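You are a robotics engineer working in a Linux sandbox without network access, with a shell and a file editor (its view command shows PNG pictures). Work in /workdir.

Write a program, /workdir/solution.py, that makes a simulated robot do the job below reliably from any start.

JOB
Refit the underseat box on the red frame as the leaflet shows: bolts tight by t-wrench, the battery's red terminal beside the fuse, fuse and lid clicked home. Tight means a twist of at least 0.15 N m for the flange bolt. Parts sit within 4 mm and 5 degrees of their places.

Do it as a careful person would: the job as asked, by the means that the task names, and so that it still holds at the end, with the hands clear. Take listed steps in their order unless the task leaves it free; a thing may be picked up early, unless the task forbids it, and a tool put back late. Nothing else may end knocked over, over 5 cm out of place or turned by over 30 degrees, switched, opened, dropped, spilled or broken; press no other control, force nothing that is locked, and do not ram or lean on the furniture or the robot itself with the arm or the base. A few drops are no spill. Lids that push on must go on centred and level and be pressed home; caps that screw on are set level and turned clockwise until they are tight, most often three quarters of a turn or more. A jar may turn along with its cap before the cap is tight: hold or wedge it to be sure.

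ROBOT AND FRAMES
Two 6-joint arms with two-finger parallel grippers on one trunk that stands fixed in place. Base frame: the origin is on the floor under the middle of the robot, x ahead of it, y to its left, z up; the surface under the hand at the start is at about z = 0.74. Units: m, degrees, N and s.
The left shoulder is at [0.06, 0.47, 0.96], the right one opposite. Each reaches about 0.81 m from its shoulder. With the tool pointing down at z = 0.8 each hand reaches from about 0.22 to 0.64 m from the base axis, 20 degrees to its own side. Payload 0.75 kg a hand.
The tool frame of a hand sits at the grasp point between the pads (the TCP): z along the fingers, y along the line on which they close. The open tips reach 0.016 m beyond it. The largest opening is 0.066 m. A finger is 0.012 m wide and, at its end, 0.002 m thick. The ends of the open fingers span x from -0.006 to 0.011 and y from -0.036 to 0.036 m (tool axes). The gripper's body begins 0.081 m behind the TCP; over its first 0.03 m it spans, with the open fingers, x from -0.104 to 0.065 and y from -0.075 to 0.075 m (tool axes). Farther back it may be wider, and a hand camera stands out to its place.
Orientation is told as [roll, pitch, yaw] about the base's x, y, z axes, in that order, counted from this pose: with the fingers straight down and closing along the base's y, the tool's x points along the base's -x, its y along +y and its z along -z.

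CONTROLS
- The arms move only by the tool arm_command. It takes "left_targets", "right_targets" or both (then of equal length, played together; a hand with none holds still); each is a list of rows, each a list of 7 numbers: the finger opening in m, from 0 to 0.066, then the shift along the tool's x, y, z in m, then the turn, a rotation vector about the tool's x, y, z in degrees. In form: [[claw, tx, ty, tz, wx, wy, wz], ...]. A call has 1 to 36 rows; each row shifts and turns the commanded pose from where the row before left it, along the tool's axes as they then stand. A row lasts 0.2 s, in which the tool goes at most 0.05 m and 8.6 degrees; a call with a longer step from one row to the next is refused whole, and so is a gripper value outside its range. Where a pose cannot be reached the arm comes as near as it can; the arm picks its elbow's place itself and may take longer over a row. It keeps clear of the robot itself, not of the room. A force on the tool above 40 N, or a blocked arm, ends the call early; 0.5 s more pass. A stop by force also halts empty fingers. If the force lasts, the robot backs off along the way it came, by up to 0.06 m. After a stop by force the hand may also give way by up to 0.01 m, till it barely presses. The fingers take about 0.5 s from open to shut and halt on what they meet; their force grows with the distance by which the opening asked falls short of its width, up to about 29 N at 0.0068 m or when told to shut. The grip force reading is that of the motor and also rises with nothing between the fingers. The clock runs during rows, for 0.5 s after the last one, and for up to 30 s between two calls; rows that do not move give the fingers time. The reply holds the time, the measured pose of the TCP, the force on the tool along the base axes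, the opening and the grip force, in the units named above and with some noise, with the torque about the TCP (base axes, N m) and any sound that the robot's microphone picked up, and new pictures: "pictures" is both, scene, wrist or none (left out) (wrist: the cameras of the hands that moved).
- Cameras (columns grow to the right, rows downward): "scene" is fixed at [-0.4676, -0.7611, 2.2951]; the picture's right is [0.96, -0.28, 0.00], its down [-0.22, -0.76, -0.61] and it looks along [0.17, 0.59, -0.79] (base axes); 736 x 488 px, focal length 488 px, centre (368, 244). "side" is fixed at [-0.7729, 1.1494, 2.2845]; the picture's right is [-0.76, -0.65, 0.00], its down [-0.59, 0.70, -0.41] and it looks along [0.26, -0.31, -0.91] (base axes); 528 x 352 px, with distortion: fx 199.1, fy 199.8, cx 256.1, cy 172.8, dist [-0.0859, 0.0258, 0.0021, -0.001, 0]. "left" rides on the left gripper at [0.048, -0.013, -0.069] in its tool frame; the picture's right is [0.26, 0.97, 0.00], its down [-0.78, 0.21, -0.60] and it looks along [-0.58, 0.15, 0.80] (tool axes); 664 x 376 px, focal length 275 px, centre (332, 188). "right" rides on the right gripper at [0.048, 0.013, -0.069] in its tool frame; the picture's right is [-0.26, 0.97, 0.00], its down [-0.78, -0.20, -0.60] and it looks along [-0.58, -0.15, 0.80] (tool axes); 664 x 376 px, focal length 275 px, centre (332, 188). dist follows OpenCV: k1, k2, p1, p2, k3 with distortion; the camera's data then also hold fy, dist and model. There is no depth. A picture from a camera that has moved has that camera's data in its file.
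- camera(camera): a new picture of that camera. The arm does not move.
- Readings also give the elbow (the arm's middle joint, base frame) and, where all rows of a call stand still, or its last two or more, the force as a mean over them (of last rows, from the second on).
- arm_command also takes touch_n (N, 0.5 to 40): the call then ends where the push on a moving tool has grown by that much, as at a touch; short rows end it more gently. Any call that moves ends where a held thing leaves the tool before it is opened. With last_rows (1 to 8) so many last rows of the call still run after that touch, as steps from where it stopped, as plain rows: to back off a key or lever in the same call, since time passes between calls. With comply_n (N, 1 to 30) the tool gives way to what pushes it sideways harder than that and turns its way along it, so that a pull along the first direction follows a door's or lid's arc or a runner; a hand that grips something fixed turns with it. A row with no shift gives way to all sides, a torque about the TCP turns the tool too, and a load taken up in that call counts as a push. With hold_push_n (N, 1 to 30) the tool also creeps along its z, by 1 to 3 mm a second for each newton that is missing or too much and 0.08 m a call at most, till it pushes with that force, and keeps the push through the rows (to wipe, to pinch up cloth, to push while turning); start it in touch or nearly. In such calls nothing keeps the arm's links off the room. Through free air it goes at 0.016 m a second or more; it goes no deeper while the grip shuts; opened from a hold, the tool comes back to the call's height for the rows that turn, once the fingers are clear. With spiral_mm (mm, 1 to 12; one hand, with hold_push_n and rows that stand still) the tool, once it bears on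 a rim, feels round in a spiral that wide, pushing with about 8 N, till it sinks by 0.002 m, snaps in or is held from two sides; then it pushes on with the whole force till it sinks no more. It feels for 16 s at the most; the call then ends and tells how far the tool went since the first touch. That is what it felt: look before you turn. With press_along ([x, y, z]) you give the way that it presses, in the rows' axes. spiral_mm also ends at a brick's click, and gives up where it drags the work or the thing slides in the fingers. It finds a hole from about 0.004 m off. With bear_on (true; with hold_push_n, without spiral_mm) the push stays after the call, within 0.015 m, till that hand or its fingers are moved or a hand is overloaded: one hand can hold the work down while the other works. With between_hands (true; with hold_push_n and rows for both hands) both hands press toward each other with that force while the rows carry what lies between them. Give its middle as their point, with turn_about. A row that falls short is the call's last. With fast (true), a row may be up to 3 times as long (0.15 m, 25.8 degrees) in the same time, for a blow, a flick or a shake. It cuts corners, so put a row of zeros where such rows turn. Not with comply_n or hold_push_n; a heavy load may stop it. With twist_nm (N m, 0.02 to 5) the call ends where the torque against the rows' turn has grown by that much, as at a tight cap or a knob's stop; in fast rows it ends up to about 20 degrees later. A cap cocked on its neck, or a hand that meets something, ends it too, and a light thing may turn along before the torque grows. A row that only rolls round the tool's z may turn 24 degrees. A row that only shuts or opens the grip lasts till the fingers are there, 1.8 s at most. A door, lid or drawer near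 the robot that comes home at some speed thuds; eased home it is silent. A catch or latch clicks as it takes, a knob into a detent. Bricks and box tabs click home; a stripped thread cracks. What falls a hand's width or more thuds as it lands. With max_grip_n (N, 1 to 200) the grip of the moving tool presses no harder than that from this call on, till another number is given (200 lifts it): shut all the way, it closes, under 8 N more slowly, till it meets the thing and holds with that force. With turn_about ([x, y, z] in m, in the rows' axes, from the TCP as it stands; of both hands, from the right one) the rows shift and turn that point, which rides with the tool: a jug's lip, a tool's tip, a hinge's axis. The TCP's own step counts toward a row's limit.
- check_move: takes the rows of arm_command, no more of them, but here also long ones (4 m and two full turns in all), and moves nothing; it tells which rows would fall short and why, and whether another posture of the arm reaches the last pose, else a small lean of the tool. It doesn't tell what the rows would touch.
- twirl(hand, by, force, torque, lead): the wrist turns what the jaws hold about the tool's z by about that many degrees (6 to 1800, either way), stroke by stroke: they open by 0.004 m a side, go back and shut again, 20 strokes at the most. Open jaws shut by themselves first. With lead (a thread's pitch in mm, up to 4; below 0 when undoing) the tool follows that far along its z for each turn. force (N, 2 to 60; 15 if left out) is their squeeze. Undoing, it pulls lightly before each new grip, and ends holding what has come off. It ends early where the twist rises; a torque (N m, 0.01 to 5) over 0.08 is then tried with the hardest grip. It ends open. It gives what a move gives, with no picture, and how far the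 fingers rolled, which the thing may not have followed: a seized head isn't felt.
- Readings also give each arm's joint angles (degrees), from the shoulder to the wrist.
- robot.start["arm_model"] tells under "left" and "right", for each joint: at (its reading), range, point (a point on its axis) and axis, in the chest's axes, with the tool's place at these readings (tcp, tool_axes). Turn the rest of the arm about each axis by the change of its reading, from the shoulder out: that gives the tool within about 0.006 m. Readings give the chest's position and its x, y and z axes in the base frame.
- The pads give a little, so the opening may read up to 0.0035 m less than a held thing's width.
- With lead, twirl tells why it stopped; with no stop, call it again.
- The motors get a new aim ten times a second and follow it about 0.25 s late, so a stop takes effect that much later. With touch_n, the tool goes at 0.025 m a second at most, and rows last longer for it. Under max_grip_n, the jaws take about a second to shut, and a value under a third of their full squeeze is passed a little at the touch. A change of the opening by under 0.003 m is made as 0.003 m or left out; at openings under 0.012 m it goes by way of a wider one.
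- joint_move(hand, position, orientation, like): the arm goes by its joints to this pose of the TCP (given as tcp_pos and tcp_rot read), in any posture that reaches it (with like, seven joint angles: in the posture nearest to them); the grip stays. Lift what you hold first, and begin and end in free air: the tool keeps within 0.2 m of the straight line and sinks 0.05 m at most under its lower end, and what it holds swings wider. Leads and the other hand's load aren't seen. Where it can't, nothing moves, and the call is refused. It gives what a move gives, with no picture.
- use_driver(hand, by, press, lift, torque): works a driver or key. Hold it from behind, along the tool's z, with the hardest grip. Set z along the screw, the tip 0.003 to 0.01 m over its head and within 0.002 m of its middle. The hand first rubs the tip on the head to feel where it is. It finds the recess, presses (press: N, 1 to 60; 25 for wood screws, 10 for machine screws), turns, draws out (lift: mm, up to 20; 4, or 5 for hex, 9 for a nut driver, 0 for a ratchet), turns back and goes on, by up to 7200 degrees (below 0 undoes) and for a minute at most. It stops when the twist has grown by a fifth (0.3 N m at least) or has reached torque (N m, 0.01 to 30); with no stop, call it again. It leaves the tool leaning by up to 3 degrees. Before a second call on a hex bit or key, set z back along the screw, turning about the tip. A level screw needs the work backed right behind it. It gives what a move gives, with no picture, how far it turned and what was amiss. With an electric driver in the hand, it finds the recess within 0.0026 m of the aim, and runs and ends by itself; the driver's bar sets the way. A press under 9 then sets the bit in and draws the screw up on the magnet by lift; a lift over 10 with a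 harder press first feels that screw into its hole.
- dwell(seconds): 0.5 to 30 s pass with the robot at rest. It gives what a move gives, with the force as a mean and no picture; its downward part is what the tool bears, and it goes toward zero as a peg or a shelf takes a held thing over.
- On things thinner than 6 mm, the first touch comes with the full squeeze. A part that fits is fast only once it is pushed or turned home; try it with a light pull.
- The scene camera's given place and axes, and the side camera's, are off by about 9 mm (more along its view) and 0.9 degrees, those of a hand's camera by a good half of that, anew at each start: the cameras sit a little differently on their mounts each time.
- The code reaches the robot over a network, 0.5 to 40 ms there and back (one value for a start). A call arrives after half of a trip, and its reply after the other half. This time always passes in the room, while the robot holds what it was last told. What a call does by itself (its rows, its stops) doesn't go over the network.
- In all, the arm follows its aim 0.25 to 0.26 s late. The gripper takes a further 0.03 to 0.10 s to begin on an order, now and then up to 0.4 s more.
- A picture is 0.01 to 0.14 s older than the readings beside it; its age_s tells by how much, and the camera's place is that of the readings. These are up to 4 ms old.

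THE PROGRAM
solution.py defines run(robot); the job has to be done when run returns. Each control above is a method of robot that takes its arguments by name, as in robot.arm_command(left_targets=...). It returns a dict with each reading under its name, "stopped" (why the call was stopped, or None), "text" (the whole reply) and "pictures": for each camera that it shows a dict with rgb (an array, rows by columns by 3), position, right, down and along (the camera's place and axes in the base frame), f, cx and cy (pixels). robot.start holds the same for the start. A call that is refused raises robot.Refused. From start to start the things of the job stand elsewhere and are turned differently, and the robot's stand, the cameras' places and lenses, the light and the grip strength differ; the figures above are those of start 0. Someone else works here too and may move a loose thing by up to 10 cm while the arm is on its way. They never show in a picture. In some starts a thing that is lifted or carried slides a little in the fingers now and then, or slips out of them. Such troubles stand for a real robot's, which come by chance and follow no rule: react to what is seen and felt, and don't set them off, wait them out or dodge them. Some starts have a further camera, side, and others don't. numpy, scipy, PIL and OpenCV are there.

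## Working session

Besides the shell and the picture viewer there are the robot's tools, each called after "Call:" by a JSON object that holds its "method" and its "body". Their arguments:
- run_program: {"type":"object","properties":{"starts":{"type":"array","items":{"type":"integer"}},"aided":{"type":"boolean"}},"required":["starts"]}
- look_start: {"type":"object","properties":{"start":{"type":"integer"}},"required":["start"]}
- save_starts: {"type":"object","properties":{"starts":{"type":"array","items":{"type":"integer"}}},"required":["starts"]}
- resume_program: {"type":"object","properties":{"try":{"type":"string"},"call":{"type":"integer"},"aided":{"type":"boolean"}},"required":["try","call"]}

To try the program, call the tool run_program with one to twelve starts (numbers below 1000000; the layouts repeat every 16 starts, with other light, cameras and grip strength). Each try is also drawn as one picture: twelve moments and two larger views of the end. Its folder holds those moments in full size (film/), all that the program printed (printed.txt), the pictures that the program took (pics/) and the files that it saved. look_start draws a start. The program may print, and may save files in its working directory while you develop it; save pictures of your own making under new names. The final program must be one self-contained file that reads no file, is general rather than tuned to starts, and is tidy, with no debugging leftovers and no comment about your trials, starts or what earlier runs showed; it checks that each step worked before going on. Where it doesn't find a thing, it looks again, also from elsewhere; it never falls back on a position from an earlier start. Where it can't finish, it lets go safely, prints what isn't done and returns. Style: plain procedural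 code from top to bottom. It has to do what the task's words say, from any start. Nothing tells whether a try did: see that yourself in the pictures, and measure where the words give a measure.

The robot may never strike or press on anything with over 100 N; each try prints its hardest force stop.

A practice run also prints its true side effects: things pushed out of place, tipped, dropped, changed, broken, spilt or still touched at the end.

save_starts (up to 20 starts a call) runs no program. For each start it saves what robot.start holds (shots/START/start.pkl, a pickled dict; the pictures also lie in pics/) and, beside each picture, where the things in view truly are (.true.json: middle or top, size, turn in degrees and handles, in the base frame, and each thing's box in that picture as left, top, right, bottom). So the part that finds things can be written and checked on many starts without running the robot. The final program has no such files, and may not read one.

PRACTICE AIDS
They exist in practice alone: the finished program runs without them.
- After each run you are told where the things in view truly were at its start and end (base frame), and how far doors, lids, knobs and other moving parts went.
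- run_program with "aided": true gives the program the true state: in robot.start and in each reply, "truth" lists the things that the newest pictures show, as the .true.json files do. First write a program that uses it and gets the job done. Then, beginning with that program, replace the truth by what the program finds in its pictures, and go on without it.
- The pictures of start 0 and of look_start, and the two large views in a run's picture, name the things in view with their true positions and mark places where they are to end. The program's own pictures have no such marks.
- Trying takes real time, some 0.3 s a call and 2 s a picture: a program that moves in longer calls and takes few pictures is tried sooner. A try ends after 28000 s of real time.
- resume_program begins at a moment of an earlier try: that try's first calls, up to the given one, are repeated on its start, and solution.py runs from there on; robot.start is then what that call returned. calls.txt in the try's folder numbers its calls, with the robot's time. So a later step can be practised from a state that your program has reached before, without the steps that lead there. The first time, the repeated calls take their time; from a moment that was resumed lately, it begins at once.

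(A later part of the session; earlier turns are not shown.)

```bash
cd /workdir && head -14 runs/047_start0/debug.txt; grep -n "parked(" src/*.py
```

```text
resumed /workdir/runs/045_start0/ck_07.pkl
== step 7 tightening bolt 1 call 494 t 1008.2 cpu 0 pics 0 06:46:37
   wrench [395.5 539.9 748. ] tilt 0.1 az 67.6 yaw 179.8 0.42 | TRUE off [ 0.6  0.1 -0. ] yaw 0 tilt 0
   stand [395.7 540.  740. ] tilt 0.0 az 0.0 yaw -0.2
   wrench [395.4 539.3 748.1] tilt 0.2 az -82.0 yaw -179.8 0.43 | TRUE off [ 0.5 -1.   0.1] yaw 0 tilt 0
   settle True 1 [-0.1 -0.8 -0.4] [ 0.2  0.2 -0. ]
   sweep -118.70874726396883 55.291252736031176
   watch [0.  0.5 0.4] 0.21 0.187
   wrench [447.2 231.4 901.4] tilt 0.1 az -39.1 yaw 162.7 0.46 | TRUE off [ 1.3 -0.8 -0.6] yaw -93 tilt 0
   settle False 6 [ 0.   0.7 -0.6] [0.3 0.4 0.2]
   enter 0 0 [-2.6  0.6  5.3] tilt 0.8 az -7.4 yaw -0.1 | TRUE off [ 1.4 -1.3 -1. ] yaw -107 tilt 0
   wrench [445.  232.6 886.4] tilt 0.6 az 146.2 yaw 133.7 0.45 | TRUE off [-0.7  0.1  0.4] yaw -106 tilt 1
   settle True 0 [-0.  -0.2  0.9] [-0.   0.1 -0. ]
   enter -0.6 0 [0.1 0.2 0.3] tilt 0.3 az -63.2 yaw 0.1 | TRUE off [-0.8  0.3  0. ] yaw -91 tilt 1
src/p3.py:81:def parked(h):
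src/p3.py:104:    nodes = [q0, q1, parked(h)]
src/p3.py:109:        nodes += [np.r_[q[0], parked(h)[1:3], q[3:]], np.r_[q[0], parked(h)[1:5], q[5]]]
src/p3.py:155:    if np.abs(ARM[h]['q'] - parked(h)).max() > 2:
src/p3.py:156:        travel(h, parked(h))
src/p4.py:88:        q = solve(h, T, parked(h), 8)
src/p6.py:87:    q = solve(h, tools[0], parked(h)) if abs(tools[0][2, 1]) < 0.3 and tools[0][2, 2] < -0.4 else None
src/p7.py:18:        tries = (solve(h, look_pose(h, np.array([x, y * SIDE[h], NOW['table']]), *how), parked(h), 10)
src/p8.py:13:    travel(h, solve(h, up(height) @ T, solve(h, T, parked(h), 1.5), 1.5), gap)
src/p8.py:65:    q = solve(h, up(K['rise']) @ T, solve(h, T, parked(h)), 1.5)
src/p9a.py:23:    spans, q = [[]], parked(h)
src/p9a.py:94:    travel(h, solve(h, T @ up(-0.06), solve(h, T, parked(h)), 1.5), 0.066)
src/p9a.py:115:        q = solve(h, T, parked(h), 6)
src/p9a.py:139:        travel(g, solve(g, over(g, point, -65 * SIDE[g]), parked(g)))
```

```bash
cd /workdir; ls; ls src dev; wc -l src/*.py
```

```text
dev
pics
runs
shots
solution.py
src
start0
tmp
dev:
ba0.py
ba1.py
base0.py
bx.py
c0.py
c1.py
cal0.py
cv.py
dbg.py
e1.py
e10.py
e11.py
e12.py
e13.py
e14.py
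e15.py
e16.py
e17.py
e18.py
e19.py
e2.py
e20.py
e21.py
e22.py
e23.py
e24.py
e25.py
e26.py
e3.py
e30.py
e4.py
e5.py
e6.py
e7.py
e8.py
e9.py
edgefit.py
fit0.py
k2.py
k3.py
kba.py
kin.py
lay.py
ld.py
mk.sh
mont.py
mot0.py
mot1.py
off.py
old_p6.py
ortho.py
sh.py
stop.py
sub.py
sv.py
truth.py
w0.py
w1.py

src:
p1.py
p2.py
p3.py
p4.py
p5.py
p6.py
p7.py
p7a.py
p7b.py
p7c.py
p8.py
p9.py
p9a.py
p9b.py
  235 src/p1.py
  135 src/p2.py
  156 src/p3.py
  249 src/p4.py
  105 src/p5.py
  158 src/p6.py
   29 src/p7.py
   91 src/p7a.py
   69 src/p7b.py
  209 src/p7c.py
  154 src/p8.py
  168 src/p9.py
  259 src/p9a.py
   50 src/p9b.py
 2067 total
```

```bash
cd /workdir; cat src/p0*.py src/p1*.py src/p2*.py 2>/dev/null
```

```text
"""Refit the underseat box on the red frame: box, four bolts, battery, fuse, lid."""
from itertools import combinations, product

import cv2
import numpy as np
import scipy.sparse as sparse
from scipy.sparse.csgraph import connected_components, dijkstra
from scipy.spatial import ConvexHull
from scipy.spatial.distance import cdist
from scipy.spatial.transform import Rotation

MM = 0.001
X, Y, Z = np.eye(3)
HANDS = ('left', 'right')
OTHER = {'left': 'right', 'right': 'left'}
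SIDE = {'left': 1, 'right': -1}
RANDOM = np.random.default_rng(0)

NOW = {}      # the robot, its last readings and the height of the table
ARM = {}      # for each hand: its calibration, its last order and what it holds
PLACE = {}    # for each thing: its pose
WORLD = {}    # for each thing: the blocks that the arms have to keep clear of
THREADS = {}  # for two of the frame's holes: their place, and the views that showed them
FITTED = set()    # the things that are in their places


class Failed(Exception):
    """A step could not be done."""


# ---------------------------------------------------------------- geometry

def unit(v):
    return np.asarray(v, float) / np.linalg.norm(v, axis=-1, keepdims=True)


def rot(axis, degrees):
    return Rotation.from_rotvec(np.asarray(axis, float) * np.radians(degrees)).as_matrix()


def rz(degrees):
    c, s = np.cos(np.radians(degrees)), np.sin(np.radians(degrees))
    return np.array([[c, -s, 0], [s, c, 0], [0, 0, 1]])


def ry(degrees):
    c, s = np.cos(np.radians(degrees)), np.sin(np.radians(degrees))
    return np.array([[c, 0, s], [0, 1, 0], [-s, 0, c]])


def rvec(R):
    return np.degrees(Rotation.from_matrix(R).as_rotvec())


def pose(R, p=(0, 0, 0)):
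    T = np.eye(4)
    T[:3, :3], T[:3, 3] = R, p
    return T


def shift(p):
    return pose(np.eye(3), p)


def up(height):
    return shift(Z * height)


def about(point, R):
    return shift(point) @ pose(R) @ shift(-np.asarray(point))


def inv(T):
    return pose(T[:3, :3].T, -T[:3, :3].T @ T[:3, 3])


def at(T, points):
    return np.asarray(points, float) @ T[:3, :3].T + T[:3, 3]


def twist(v):
    """The pose for a shift in mm and a rotation vector in degrees."""
    return pose(rot(v[3:], 1), np.asarray(v[:3]) * MM)


def apart(A, B):
    return np.linalg.norm(A[:3, 3] - B[:3, 3])


def angle(A, B):
    cosine = (np.sum(A[:3, :3] * B[:3, :3]) - 1) / 2
    return np.degrees(np.arccos(np.clip(cosine, -1, 1)))


def between(A, B, t):
    R = rot(rvec(B[:3, :3] @ A[:3, :3].T), t) @ A[:3, :3]
    return pose(R, A[:3, 3] + t * (B - A)[:3, 3])


def bearing(v):
    return np.degrees(np.arctan2(v[1], v[0]))


def slant(v):
    """The angle between a direction and the vertical."""
    return np.degrees(np.arctan2(np.hypot(v[0], v[1]), v[2]))


def wrap(degrees, period=360):
    return (np.asarray(degrees) + period / 2) % period - period / 2


def level(T):
    return pose(rz(bearing(T[:3, 0])), T[:3, 3])


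# -------------------------------------------------------------- kinematics

DOWN = np.diag([-1.0, 1, -1])
SHOULDER = {h: np.array([0.06, 0.47 * SIDE[h], 0.96]) for h in HANDS}
JOINT_SIGN = {'left': np.array([-1.0, 1, 1, -1, 1, -1]), 'right': np.ones(6)}
UPPER_ARM, FOREARM, HAND = np.array([0.0595, 0, 0.3]), 0.3, 0.1998
LOWEST = np.array([-175, -104, 2, -175, -105, -175])
HIGHEST = np.array([175, 70, 178, 175, 126, 175])
AHEAD = np.array([0, 9, 130, 0, 41, 0])    # in this posture the fingertips are about where they are read
STIFFNESS = np.array([300, 250, 250, 65, 110, 10])
PAD = np.array([2.7, 0, 12]) * MM    # middle of the fingertips' pads in the tool frame
MOUNT = {h: pose(Rotation.from_matrix([[0.2565 * s, -0.7752, -0.5772], [0.9666, 0.2057 * s, 0.1532 * s],
                                       [0, -0.5972, 0.8021]]).as_matrix(), [0.0477, -0.0127 * s, -0.0697])
         for h, s in SIDE.items()}    # each hand's camera in its tool frame, by design


def pointing(azimuth, tilt, roll=0):
    """The tool leaning from straight down toward an azimuth; with no roll its camera is low."""
    return rz(azimuth) @ ry(-tilt) @ DOWN @ rz(roll)


def chain(h, q):
    """The joints' axes, a point on each of them, and the pose of the tool."""
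    R1 = rz(q[0])
    R2 = R1 @ ry(q[1])
    R3 = R2 @ ry(q[2])
    R4 = R3 @ rz(q[3])
    R5 = R4 @ ry(q[4])
    elbow = SHOULDER[h] + R2 @ UPPER_ARM
    wrist = elbow + R3[:, 2] * FOREARM
    axes = np.array([Z, R1[:, 1], R2[:, 1], R3[:, 2], R4[:, 1], R5[:, 2]])
    points = np.array([SHOULDER[h], SHOULDER[h], elbow, wrist, wrist, wrist])
    return axes, points, pose(R5 @ rz(q[5]), wrist + R5[:, 2] * HAND)


def fk(h, q):
    return chain(h, q)[2]


def ik(h, T, near, margin):
    """The joint angles nearest to `near` that reach T, or None."""
    w = T[:3, 3] - T[:3, 2] * HAND - SHOULDER[h]
    upper, crank = np.linalg.norm(UPPER_ARM), slant(UPPER_ARM)
    cosine = (w @ w - upper ** 2 - FOREARM ** 2) / (2 * upper * FOREARM)
    if abs(cosine) > 1 - margin * 0.006:
        return None
    bend = np.arccos(min(cosine, 1))
    lead = np.degrees(np.arctan2(FOREARM * np.sin(bend), upper + FOREARM * cosine))
    arm = [bearing(w), slant(w) - lead - crank, np.degrees(bend) + crank]
    M = (rz(arm[0]) @ ry(arm[1] + arm[2])).T @ T[:3, :3]
    a, b, c = bearing(M[:, 2]), slant(M[:, 2]), bearing([-M[2, 0], M[2, 1]])
    both = [np.array(arm + [a, b, c]), np.array(arm + [wrap(a + 180), -b, wrap(c + 180)])]
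    fit = [q for q in both if np.all(q > LOWEST + margin) and np.all(q < HIGHEST - margin)]
    return min(fit, key=lambda q: np.abs(q - near).sum(), default=None)


def read_pose(h):
    R = Rotation.from_euler('xyz', NOW['read'][h + '_tcp_rot'], degrees=True).as_matrix()
    return pose(R @ DOWN, NOW['read'][h + '_tcp_pos'])


def joints(h):
    """The joint angles as read, made finer by the reading of the tool's pose."""
    q = np.delete(NOW['read'][h + '_joint angles'], 2) * JOINT_SIGN[h]
    fine = ik(h, read_pose(h), q, -10)
    return fine if fine is not None and np.abs(fine - q).max() < 0.15 else q


def opening(h):
    return NOW['read'][h + '_finger_gap']


def actual(h, q):
    """The true joint angles at these readings: the pose that is read is shifted, and the joints' zeros are off."""
    return ik(h, shift(ARM[h]['bias']) @ fk(h, q), q, -90) + ARM[h]['offsets']


def tool_at(h, q):
    """Where the tool truly is at these joint readings."""
    return ARM[h]['base'] @ fk(h, actual(h, q))


def here(h):
    return tool_at(h, joints(h))


def goal(h):
    return tool_at(h, ARM[h]['q'])


def solve(h, T, near=None, margin=3):
    """The joint readings at which the tool truly is at T, or None."""
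    arm = ARM[h]
    q = ik(h, inv(arm['base']) @ T, arm['q'] if near is None else near, margin)
    return None if q is None else ik(h, shift(-arm['bias']) @ fk(h, q - arm['offsets']), q, 0.5)


def arc(h, q0, q1, step=0.035, turn=7):
    """Even steps of the joints from q0 to q1."""
    Ts = [fk(h, q) for q in np.linspace(q0, q1, 7)]
    longest = max(max(apart(A, B) / step, angle(A, B) / turn) for A, B in zip(Ts, Ts[1:]))
    return list(np.linspace(q0, q1, int(6 * longest) + 2)[1:])


def trace(h, q0, poses):
    """The joint angles along some poses of the tool, or None if one can't be reached."""
    qs = [q0]
    for T in poses:
        q = solve(h, T, qs[-1], 1.5)
        if q is None or np.abs(q - qs[-1]).max() > 35:
            return None
        qs.append(q)
    return qs[1:]


def straight(h, q0, B, step=0.02, turn=6):
    A = tool_at(h, q0)
    n = int(max(apart(A, B) / step, angle(A, B) / turn)) + 1
    return trace(h, q0, [between(A, B, (i + 1) / n) for i in range(n)])


# ------------------------------------------------- driving the soft joints

def call(control, **arguments):
    reply = getattr(NOW['robot'], control)(**arguments)
    if 'left_tcp_pos' in reply:
        NOW['read'] = reply
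    NOW['clicks'] += any(word in str(reply.get('heard')) for word in ('snap', 'click'))
    return reply


def torques(h, q, force, point):
    """The joint torques from a force on a point that is given in the tool frame."""
    axes, points, T = chain(h, q)
    return np.cross(axes, at(T, point) - points) @ force


def aim(h, q, way=0):
    """The aim that holds the joints at q against gravity, and against friction on their way."""
    axes, points, T = chain(h, q)
    shoulder, elbow, wrist = points[1:4]
    links = ((0.8, 0.3 * shoulder + 0.7 * elbow, 2), (0.35, 0.65 * elbow + 0.35 * wrist, 3),
             (0.45, 0.15 * elbow + 0.85 * wrist, 4), (0.85, wrist + 0.07 * T[:3, 2], 6))
    own = np.zeros(6)
    for mass, centre, n in links:
        own[:n] -= 9.81 * mass * np.cross(axes[:n], centre - points[:n])[:, 2]
    load = torques(h, q, -9.81 * ARM[h]['mass'] * Z, ARM[h]['centre'])
    sag = own * [0, 0.125, 0.15, 0.5, 0.3, 0] + np.degrees(load / STIFFNESS)
    friction = [0.13, 0.19, 0.12, 0.22, 0.25, 0.11] + np.abs(own + load) * [0, 0.08, 0.083, 0.12, 0, 0]
    return q - sag + friction * way


def send(h, aims, gap=None, **options):
    """Play a list of joint aims as rows, and tell if they ran to their end."""
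    arm, rows = ARM[h], []
    arm['gap'] = arm['gap'] if gap is None else gap
    for q in aims:
        A, B = fk(h, arm['aim']), fk(h, q)
        n = int(max(apart(A, B) / 0.04, angle(A, B) / 7.5)) + 1
        for step in np.linspace(arm['aim'], q, n + 1)[1:]:
            B = fk(h, step)
            D, A = inv(A) @ B, B
            rows.append([float(x) for x in (arm['gap'], *D[:3, 3], *rvec(D[:3, :3]))])
        arm['aim'] = q
    for i in range(0, len(rows), 36):
        reply = call('arm_command', **{h + '_targets': rows[i:i + 36]}, **options)
        if reply['stopped'] or 'out of reach' in reply['text']:
            resync(h)
            if reply['stopped'] and not options:
                raise Failed('the %s arm was %s' % (h, reply['stopped']))
            return False
    return True


def resync(h):
    """Order the pose in which the arm is, so that the running sum of the rows is known again."""
    arm = ARM[h]
    arm['q'] = joints(h)
    arm['aim'] = aim(h, arm['q'])
    T = fk(h, arm['aim'])
    turn = Rotation.from_matrix(T[:3, :3] @ DOWN).as_euler('xyz', degrees=True)
    like = np.insert(arm['q'] * JOINT_SIGN[h], 2, 0)
    try:
        call('joint_move', hand=h, position=T[:3, 3].tolist(), orientation=turn.tolist(), like=like.tolist())
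    except NOW['robot'].Refused:
        arm['aim'] = arm['q']


def follow(h, qs, gap=None, **options):
    """Lead the joints through qs, taking up their friction on the way and easing off at the end."""
    last, way, aims = joints(h), np.zeros(6), []
    for q in qs:
        moves = np.abs(q - last) > 0.03
        way, last = np.where(moves, np.sign(q - last), way), np.where(moves, q, last)
        aims.append(aim(h, q, 0.85 * way))
    ARM[h]['q'] = qs[-1]
    return send(h, aims + [aims[-1], aim(h, qs[-1])], gap, **options)


def learn(h, gain=0.2):
    """The sum of the rows drifts: after a move in free air, correct it by where the arm came to rest."""
    ARM[h]['aim'] = ARM[h]['aim'] + gain * np.clip(joints(h) - ARM[h]['q'], -2, 2)


def line(h, T, gap=None, step=0.02):
    qs = straight(h, ARM[h]['q'], T, step)
    if qs is None or not follow(h, qs, gap):
        raise Failed('a straight move is out of reach of the %s arm' % h)


def grip(h, gap):
    send(h, [ARM[h]['aim']] * 2, gap)
    return opening(h)


def settle(h, T, point=PAD, tolerance=0.0005, lever=0.012, tries=8):
    """Bring the tool to T by small pushes on a few joints at a time. What counts is the place of
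    `point`, its height less than the rest, and the turn as it shows on an arm of length `lever`."""
    weight, boost = np.array([1, 1, 0.5]), np.full(6, 0.7)
    scatter = np.array([0.2, 0.35, 0.3, 0.2, 0.2, 0.1]) * MM
    for attempt in range(tries + 1):
        q = joints(h)
        now = tool_at(h, q)
        error = np.r_[(at(T, point) - at(now, point)) * weight, lever * np.radians(rvec((T @ inv(now))[:3, :3]))]
        if np.linalg.norm(error) < tolerance or attempt == tries:
            break
        J = np.radians(np.r_[[torques(h, q, row, point) for row in np.diag(weight)], lever * chain(h, q)[0].T])
        plans = []
        for some in (list(c) for n in range(1, 6) for c in combinations(range(6), n)):
            dq = np.zeros(6)
            dq[some] = np.linalg.solve(J[:, some].T @ J[:, some] + 1e-7 * np.eye(len(some)), J[:, some].T @ error)
            plans.append((np.sum((error - J @ dq) ** 2) + 1e-7 * dq @ dq + np.sum(scatter[some] ** 2), dq))
        dq = min(plans, key=lambda plan: plan[0])[1]
        ARM[h]['q'] = q + dq
        send(h, [aim(h, q + dq, np.sign(dq) * boost)] * 2 + [aim(h, q + dq)])
        done = np.divide(joints(h) - q, dq, out=np.ones(6), where=dq != 0)
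        boost += 0.12 * (done < 0.5) - 0.1 * (done > 1.5)
        learn(h, 0.3)
    ARM[h]['q'] = q
    return np.linalg.norm(error) < tolerance


def hold(h, name=None, points=(), mass=0, centre=PAD):
    """Note what a hand holds: its outline, mass and centre, in the tool frame."""
    ARM[h].update(thing=name, held=np.reshape(points, (-1, 3)), mass=mass, centre=centre)


def begin(robot):
    NOW.update(robot=robot, read=robot.start, table=0.74, pictures=0, clicks=0, missed=[])
    cv2.setNumThreads(1)
    for h in HANDS:
        ARM[h] = dict(gap=0.066, base=np.eye(4), bias=np.zeros(3), offsets=np.zeros(6), mount=MOUNT[h])
        hold(h)
        resync(h)
```

```bash
cd /workdir; cat src/p3.py src/p4.py
```

```text
# ------------------------------------------------------------ keeping clear

def block(T, xs, ys, zs):
    """The six faces of a block that spans these ranges (mm) in the frame T."""
    normals = np.r_[T[:3, :3].T, -T[:3, :3].T]
    reach = np.array([xs[1], ys[1], zs[1], -xs[0], -ys[0], -zs[0]]) * MM
    return np.c_[normals, reach + normals @ T[:3, 3]]


def lattice(xs, ys, zs, spacing=20):
    """Points that fill a block with these ranges (mm)."""
    rows = [np.linspace(a, b, int(np.ceil((b - a) / spacing)) + 1) for a, b in (xs, ys, zs)]
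    return np.array(list(product(*rows))) * MM


def finger_outline(depths):
    """Points round one finger at these depths behind its tip (mm); y counts from its pad."""
    points = []
    for d in depths:
        back = np.interp(d, [0, 16, 66, 76, 97], [-2, -7, -29, -29, -22])
        front = np.interp(d, [0, 16, 46, 64, 97], [7.5, 11, 18, 28, 22])
        thick = np.interp(d, [0, 16, 56, 97], [2, 8.5, 25, 26])
        points += product((back, (back + front) / 2, front), (0, thick), [16 - d])
    return np.array(points) * MM


FINGER = finger_outline([0, 4, 8, 13, 19, 26, 35, 45, 56, 66, 80, 95])
GRIPPER = np.r_[lattice((-32, 25), (-75, 75), (-100, -81)), lattice((-104, -80), (-25, 25), (-130, -98)),
                lattice((-70, -50), (-25, 25), (-135, -108)), lattice((43, 65), (-25, 25), (-88, -68))]


def links(h, q):
    """Balls that cover the arm from the shoulder to the back of the gripper."""
    _, points, T = chain(h, actual(h, q))
    stations = points[1], points[2], points[3], at(T, -0.115 * Z)
    return at(ARM[h]['base'], np.concatenate([np.linspace(a, b, n + 1)[1:]
                                              for a, b, n in zip(stations, stations[1:], (6, 10, 3))]))


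def hand_points(gap):
    finger = FINGER + Y * gap / 2
    return np.r_[finger, finger * [1, -1, 1], GRIPPER]


def distances(points, skip=()):
    """How far each point is from the nearest thing."""
    result = np.full(len(points), 1.0) if 'table' in skip else points[:, 2] - NOW['table']
    faces = [b for name, blocks in WORLD.items() if name not in skip for b in blocks]
    if faces:
        faces = np.transpose(faces, (1, 0, 2))
        heights = faces[..., :3] @ points.T - faces[..., 3:]
        result = np.minimum(result, heights.max(0).min(0))
    return result


def clearance(h, q, gap=None, skip=(), tips=0.0):
    """The room that arm, hand and load have at q; the fingertips may come closer by `tips`."""
    T, balls = tool_at(h, q), links(h, q)
    local = np.r_[hand_points(ARM[h]['gap'] if gap is None else gap),
                  ARM[h]['held'][:0 if 'load' in skip else None]]
    points = np.r_[at(T, local), balls]
    allowance = np.r_[tips * np.clip((local[:, 2] + 0.05) / 0.04, 0, 1), np.full(len(balls), -0.037)]
    own = np.r_[points[:len(local)], balls[15:16] * [1, 1, 0]] - SHOULDER[h]
    own[:, 2] = np.maximum(own[:, 2], 0)
    room = min(np.min(distances(points, skip) + allowance), np.linalg.norm(own, axis=1).min() - 0.11)
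    if 'other arm' not in skip:
        g = OTHER[h]
        others = np.r_[links(g, ARM[g]['q'])[6:], at(goal(g), np.r_[hand_points(ARM[g]['gap']), ARM[g]['held']][::5])]
        if np.linalg.norm(others - T[:3, 3], axis=1).min() < 0.4:
            gaps = np.linalg.norm(points[::3, None] - others, axis=2) + np.minimum(allowance[::3, None], 0)
            room = min(room, gaps[:, :13].min() - 0.045, gaps[:, 13:].min() - 0.02)
    return room


def least_room(h, qs, gap=None, skip=(), tips=0.0):
    return -1 if qs is None else min(clearance(h, q, gap, skip, tips) for q in qs)


def parked(h):
    return np.array([-5 * SIDE[h], -35, 115, 0, 85, 0.0])


def way_out(h, q, gap, margin):
    """Small steps, upward by preference, that lead from q to where the arm has room."""
    qs = [q]
    while len(qs) < 12 and clearance(h, qs[-1], gap) < margin:
        T = tool_at(h, qs[-1])
        ways = unit([Z, -T[:3, 2], Z - T[:3, 2] + 1e-6, Z + X, Z - X, Z + Y, Z - Y])
        steps = [(solve(h, shift(0.01 * way) @ T, qs[-1], 1), 0.003 * way[2]) for way in ways]
        steps = [(clearance(h, step, gap) + bonus, step) for step, bonus in steps if step is not None]
        if not steps:
            break
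        qs.append(max(steps, key=lambda step: step[0])[1])
    return qs


def route(h, q1, gap=None, margin=0.015):
    """A way for the joints to q1 that keeps clear of everything, or None."""
    gap = max(ARM[h]['gap'], gap or 0)
    first, last = way_out(h, ARM[h]['q'], gap, margin), way_out(h, q1, gap, margin)
    q0, q1 = first[-1], last[-1]
    nodes = [q0, q1, parked(h)]
    for q in (q0, q1):
        T = tool_at(h, q)
        for rise, back in product((0, 0.04, 0.1, 0.18), (0, 0.05, 0.12)):
            nodes.append(solve(h, up(rise) @ T @ up(-back), q) if rise or back else None)
        nodes += [np.r_[q[0], parked(h)[1:3], q[3:]], np.r_[q[0], parked(h)[1:5], q[5]]]
    nodes += list((q0 + q1) / 2 + RANDOM.normal(0, 1, (30, 6)) * [15, 15, 15, 25, 25, 25] - [0, 15, 0, 0, 0, 0])
    nodes = np.array([q for q in nodes if q is not None and np.all((q > LOWEST) & (q < HIGHEST))])
    cost = np.linalg.norm((nodes[:, None] - nodes) * [1, 1, 1, 0.4, 0.4, 0.2], axis=2) + 10
    rooms, checked = {}, {}

    def room(q):
        tipped = ARM[h]['mass'] > 0.1 and slant((tool_at(h, q) @ ARM[h]['inside'])[:3, 2]) > lean
        return -1 if tipped else clearance(h, q, gap)

    lean = 25 + (slant((goal(h) @ ARM[h]['inside'])[:3, 2]) if ARM[h]['thing'] else 0)
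    while True:
        length, before = dijkstra(sparse.csr_matrix(cost), indices=1, return_predecessors=True)
        if np.isinf(length[0]):
            return None
        i, way = 0, first[1:]
        while i != 1:
            j = before[i]
            for k in {i, j} - set(rooms):
                rooms[k] = room(nodes[k])
            if j > 1 and rooms[j] < margin:
                cost[j], cost[:, j] = 0, 0
                break
            if (i, j) not in checked:
                need = min(margin, rooms[i] - MM, rooms[j] - MM)
                checked[i, j] = all(room(q) > need for q in arc(h, nodes[i], nodes[j], 0.02, 7))
            if not checked[i, j]:
                cost[i, j] = cost[j, i] = 0
                break
            way += arc(h, nodes[i], nodes[j]) + [nodes[j]] * int(j != 1)
            i = j
        else:
            return way + last[::-1]


def travel(h, q, gap=None):
    if q is None:
        raise Failed('a place is out of reach of the %s arm' % h)
    for margin in (0.015, 0.015, 0.01, 0.006):
        way = route(h, q, gap, margin)
        if way is not None and follow(h, way, gap):
            return learn(h)
    raise Failed('there is no free way for the %s arm' % h)


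def park(h):
    if np.abs(ARM[h]['q'] - parked(h)).max() > 2:
        travel(h, parked(h))


# ------------------------------------------------------------------ seeing

FOCAL, WIDTH, HEIGHT = 275.4, 664, 376
LENS = np.array([[FOCAL, 0, 331.5], [0, FOCAL, 187.5], [0, 0, 1]])
TENSORS = {}    # the edge images that were last used


def project(camera, points):
    p = (np.asarray(points) - camera[:3, 3]) @ camera[:3, :3] @ LENS.T
    return p[..., :2] / np.maximum(p[..., 2:], 0.005)


def rays(camera, pixels):
    return unit(np.c_[pixels, np.ones(len(pixels))] @ np.linalg.inv(LENS).T @ camera[:3, :3].T)


def on_plane(camera, pixels, z):
    d = rays(camera, pixels)
    return camera[:3, 3] + d * ((z - camera[2, 3]) / np.minimum(d[:, 2:], -0.05))


def finger_parts(gap):
    """The fingers as four convex clouds of points."""
    return [(finger_outline(depths) + Y * gap / 2) * [1, side, 1]
            for side, depths in product((1, -1), ([0, 16, 46], [46, 56, 66, 75]))]


def free_pixels(h, gap):
    """The part of a hand's picture that its own fingers leave free."""
    mask = np.ones((HEIGHT, WIDTH), np.uint8)
    for part in finger_parts(gap):
        grown = (part[:, None] + lattice(*[(-1.5, 1.5)] * 3)).reshape(-1, 3)
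        pixels = np.clip(project(ARM[h]['mount'], grown), -3000, 3000).astype(np.int32)
        cv2.fillConvexPoly(mask, cv2.convexHull(pixels), 0)
    mask[:3] = mask[-3:] = mask[:, :3] = mask[:, -3:] = 0
    return mask


def place_view(view):
    h = view['hand']
    view['tool'] = tool_at(h, view['q'])
    view['camera'] = view['tool'] @ ARM[h]['mount']
    view['free'] = free_pixels(h, view['gap'])
    return view


def snap(h):
    picture = call('camera', camera=h)['pictures'][h]
    NOW['pictures'] += 1
    return place_view(dict(number=NOW['pictures'], hand=h, rgb=picture['rgb'], q=joints(h), gap=opening(h)))


def hidden(eye, points, solids):
    """Which points lie behind one of these convex solids."""
    result = np.zeros(len(points), bool)
    way = unit(eye - points)
    far = np.linalg.norm(eye - points, axis=1)
    for faces in solids:
        rate = way @ faces[:, :3].T
        depth = faces[:, 3] - 0.15 * MM - points @ faces[:, :3].T
        t = depth / np.where(np.abs(rate) < 1e-9, 1e-9, rate)
        enter = np.where(rate < 0, t, 0).max(1)
        leave = np.minimum(np.where(rate >= 0, t, 9).min(1), far)
        result |= np.maximum(enter, 0) < leave
    return result


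def look_pose(h, target, distance, tilt, azimuth, spin=0, row=130):
    """The tool's pose that shows a target between the open fingers, the camera leaning by `tilt`."""
    mount = ARM[h]['mount']
    sight = rays(mount, [[332 + 8 * SIDE[h], row]])[0]
    R = pointing(azimuth, tilt, spin) @ rot(unit(np.cross(sight, Z)), slant(sight))
    return pose(R, target - R @ (mount[:3, 3] + sight * distance))


def look(target, distance, count=1, skip=(), tilts=(0, 45), h=None):
    """Pictures of a place from different sides, taken by the nearer hand unless one is named."""
    if h is None:
        h = 'left' if target[1] > 0 else 'right'
        park(OTHER[h])
    solids = [b for name, blocks in WORLD.items() if name not in skip for b in blocks]
    solids.append(block(goal(OTHER[h]), (-104, 70), (-80, 80), (-300, -55)))
    options = []
    for far, *how in RANDOM.uniform((0, tilts[0], -180, -180), (1, tilts[1], 180, 180), (600, 4)):
        T = look_pose(h, target, distance + 0.2 * far ** 3, *how)
        q = solve(h, T, parked(h), 8)
        if q is not None and abs(q[3]) < 110 and abs(q[5]) < 140:
            options.append((q, at(T, ARM[h]['mount'][:3, 3]) - target))
    views = []

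    def cost(option):
        q, eye = option
        alike = sum(max(0, 0.55 - np.linalg.norm(unit(eye) - unit(v['camera'][:3, 3] - target))) for v in views)
        return np.linalg.norm(eye) / distance + 4 * alike + 0.001 * np.abs(q - ARM[h]['q']).sum() + 0.003 * slant(eye)

    while len(views) < count and options:
        options.sort(key=cost)
        while options:
            q, eye = options.pop(0)
            if clearance(h, q, 0.066) > 0.015 and not hidden(target + eye, target[None], solids)[0]:
                way = route(h, q, 0.066)
                if way is not None and follow(h, way, 0.066):
                    learn(h)
                    views.append(snap(h))
                    break
    return views


def look_again(view):
    travel(view['hand'], view['q'], 0.066)
    return snap(view['hand'])


def showing(views, point, within=0.6):
    """The views that show a point from no farther than `within`, the nearest first."""
    def distance(view):
        u, v = project(view['camera'], point)
        inside = 25 < u < WIDTH - 25 and 20 < v < HEIGHT - 20 and view['free'][int(v), int(u)]
        return np.linalg.norm(view['camera'][:3, 3] - point) if inside else np.inf
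    return [view for view in sorted(views, key=distance) if distance(view) < within]


# Things are known by their edges. A shape is made of prisms and of flat markings, all in mm.

def ring(radius, corners=20, x=0, y=0):
    a = np.arange(corners) * 2 * np.pi / corners
    return np.c_[x + radius * np.cos(a), y + radius * np.sin(a)]


def rectangle(xs, ys):
    return np.array([(xs[0], ys[0]), (xs[1], ys[0]), (xs[1], ys[1]), (xs[0], ys[1])], float)


def prism(outline, z0, z1, smooth=False):
    """The edges and faces of an upright prism whose outline runs anticlockwise."""
    a = np.c_[outline, np.zeros(len(outline))]
    b = np.roll(a, -1, 0)
    normals = unit(np.cross(b - a, Z))
    edges = []
    for i, n in enumerate(normals):
        edges += [(a[i] + Z * z1, b[i] + Z * z1, n, Z, True), (a[i] + Z * z0, b[i] + Z * z0, n, -Z, True),
                  (a[i] + Z * z0, a[i] + Z * z1, n, normals[i - 1], not smooth)]
    faces = np.r_[np.c_[normals, np.sum(normals * a, 1) * MM], [[0, 0, 1, z1 * MM], [0, 0, -1, -z0 * MM]]]
    return edges, [faces]


def rod(a, b, radius):
    """A round bar from a to b."""
    way = np.subtract(b, a)
    R = rz(bearing(way)) @ ry(slant(way))
    edges, (faces,) = prism(ring(radius, 24), 0, np.linalg.norm(way), True)
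    normals = faces[:, :3] @ R.T
    return ([(R @ p + a, R @ q + a, R @ n1, R @ n2, crease) for p, q, n1, n2, crease in edges],
            [np.c_[normals, faces[:, 3] + normals @ a * MM]])


def marking(outline, z, closed=True):
    a = np.c_[outline, np.full(len(outline), z)]
    return [(p, q, Z, Z, True) for p, q in zip(a, np.roll(a, -1, 0) if closed else a[1:])], []


def shape(spacing, *parts):
    """Sample the edges of some parts about every `spacing` mm."""
    rows = []
    for a, b, n1, n2, crease in (edge for edges, _ in parts for edge in edges):
        length = np.linalg.norm(b - a)
        n = max(1, round(length / spacing))
        rows += [((a + (b - a) * (i + 0.5) / n) * MM, unit(b - a), n1, n2, crease, length / n) for i in range(n)]
    names = 'points', 'along', 'face1', 'face2', 'crease', 'length'
    return dict(zip(names, map(np.array, zip(*rows))), solids=[s for _, solids in parts for s in solids])


def log_image(view):
    return cv2.GaussianBlur(np.log(view['rgb'].astype(np.float32) + 25), (0, 0), 0.6)


def products(image):
    """The products of an image's slopes along its columns and rows, as a mean over the colours."""
    gx, gy = (cv2.Scharr(image, -1, *order, scale=1 / 32) for order in ((1, 0), (0, 1)))
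    return [cv2.transform(p, np.full((1, 3), 1 / 3)) for p in (gx * gx, gx * gy, gy * gy)]


def gradients(view, blur):
    """The structure tensor of a picture, spread over `blur` pixels."""
    key = view['number'], blur
    if key in TENSORS:
        J = TENSORS.pop(key)
    elif blur:
        J = gradients(view, 0)
        J = cv2.GaussianBlur(J * (0.05 / (np.sqrt(J[..., :1] + J[..., 2:]) + 0.02)) ** 1.5, (0, 0), blur)
    else:
        J = np.dstack(products(log_image(view)))
    TENSORS[key] = J
    if len(TENSORS) > 20:
        del TENSORS[next(iter(TENSORS))]
    return J


def seen_edges(view, model, T, solids=()):
    """The edge samples that a view shows of a shape at T: points, normals in the picture, weights."""
    camera = view['camera']
    eye = at(inv(T), camera[:3, 3])
    front1, front2 = (np.sum((eye - model['points']) * model[f], 1) > 0 for f in ('face1', 'face2'))
    k = np.flatnonzero(np.where(model['crease'], front1 | front2, front1 ^ front2))
    k = k[~hidden(eye, model['points'][k], model['solids'])]
    points = at(T, model['points'][k])
    pixels = project(camera, points)
    along = project(camera, points + model['along'][k] @ T[:3, :3].T * 0.1 * MM) - pixels + 1e-9
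    u, v = np.clip(pixels, 0, [WIDTH - 1, HEIGHT - 1]).astype(int).T
    shown = (view['free'][v, u] > 0) & ~hidden(camera[:3, 3], points, solids)
    weight = model['length'][k] * np.minimum(np.linalg.norm(along, axis=1) * 10, 2.5)
    return points[shown], unit(along[shown] @ [[0, 1], [-1, 0]]), weight[shown]


def edge_scores(views, model, T, changes, blur=0, solids=(), pivot=None):
    """How well the pictures' edges bear out a shape at T after each of some changes (mm, degrees)."""
    pivot = T[:3, 3] if pivot is None else pivot
    turns = Rotation.from_rotvec(np.radians(changes[:, 3:])).as_matrix()
    total, weights = np.zeros(len(changes)), 1e-9
    for view in views:
        points, n, weight = seen_edges(view, model, T, solids)
        if len(points):
            moved = (points - pivot) @ turns.transpose(0, 2, 1) + pivot + changes[:, None, :3] * MM
            pixels = project(view['camera'], moved).astype(np.float32)
            J = cv2.remap(gradients(view, blur), pixels, None, cv2.INTER_LINEAR)
            across = J[..., 0] * n[:, 0] ** 2 + 2 * J[..., 1] * n[:, 0] * n[:, 1] + J[..., 2] * n[:, 1] ** 2
            a, b = (np.sqrt(np.maximum(x, 0)) for x in (across, J[..., 0] + J[..., 2] - across))
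            total += (a / (a + 0.05) - b / (b + 0.05)) @ weight
            weights += weight.sum()
    return total / weights, weights


def refine(views, model, T, spread, blurs=(2, 2, 1, 1, 0, 0, 0, 0), solids=(), pull=0.002, pivot=None):
    """The pose near T that fits the pictures best, and its score; `spread` is its doubt (mm, degrees)."""
    spread = np.array(spread, float)
    root, moved = np.diag(spread), np.zeros(6)
    for blur in blurs:
        changes = RANDOM.normal(0, 1, (300, 6)) @ root
        changes[0] = 0
        scores = edge_scores(views, model, T, changes, blur, solids, pivot)[0]
        scores -= pull * np.sum(((moved + changes) / np.maximum(spread, 1e-9)) ** 2, 1)
        best = changes[np.argsort(-scores)[:20]]
        step = best[:10].mean(0)
        moved += step
        T = shift(step[:3] * MM) @ about(T[:3, 3] if pivot is None else pivot, rot(step[3:], 1)) @ T
        root = np.linalg.qr(np.r_[(best - step) / np.sqrt(14), 0.3 * root], mode='r')
    return T, edge_scores(views, model, T, np.zeros((1, 6)), 0, solids)[0][0]
```

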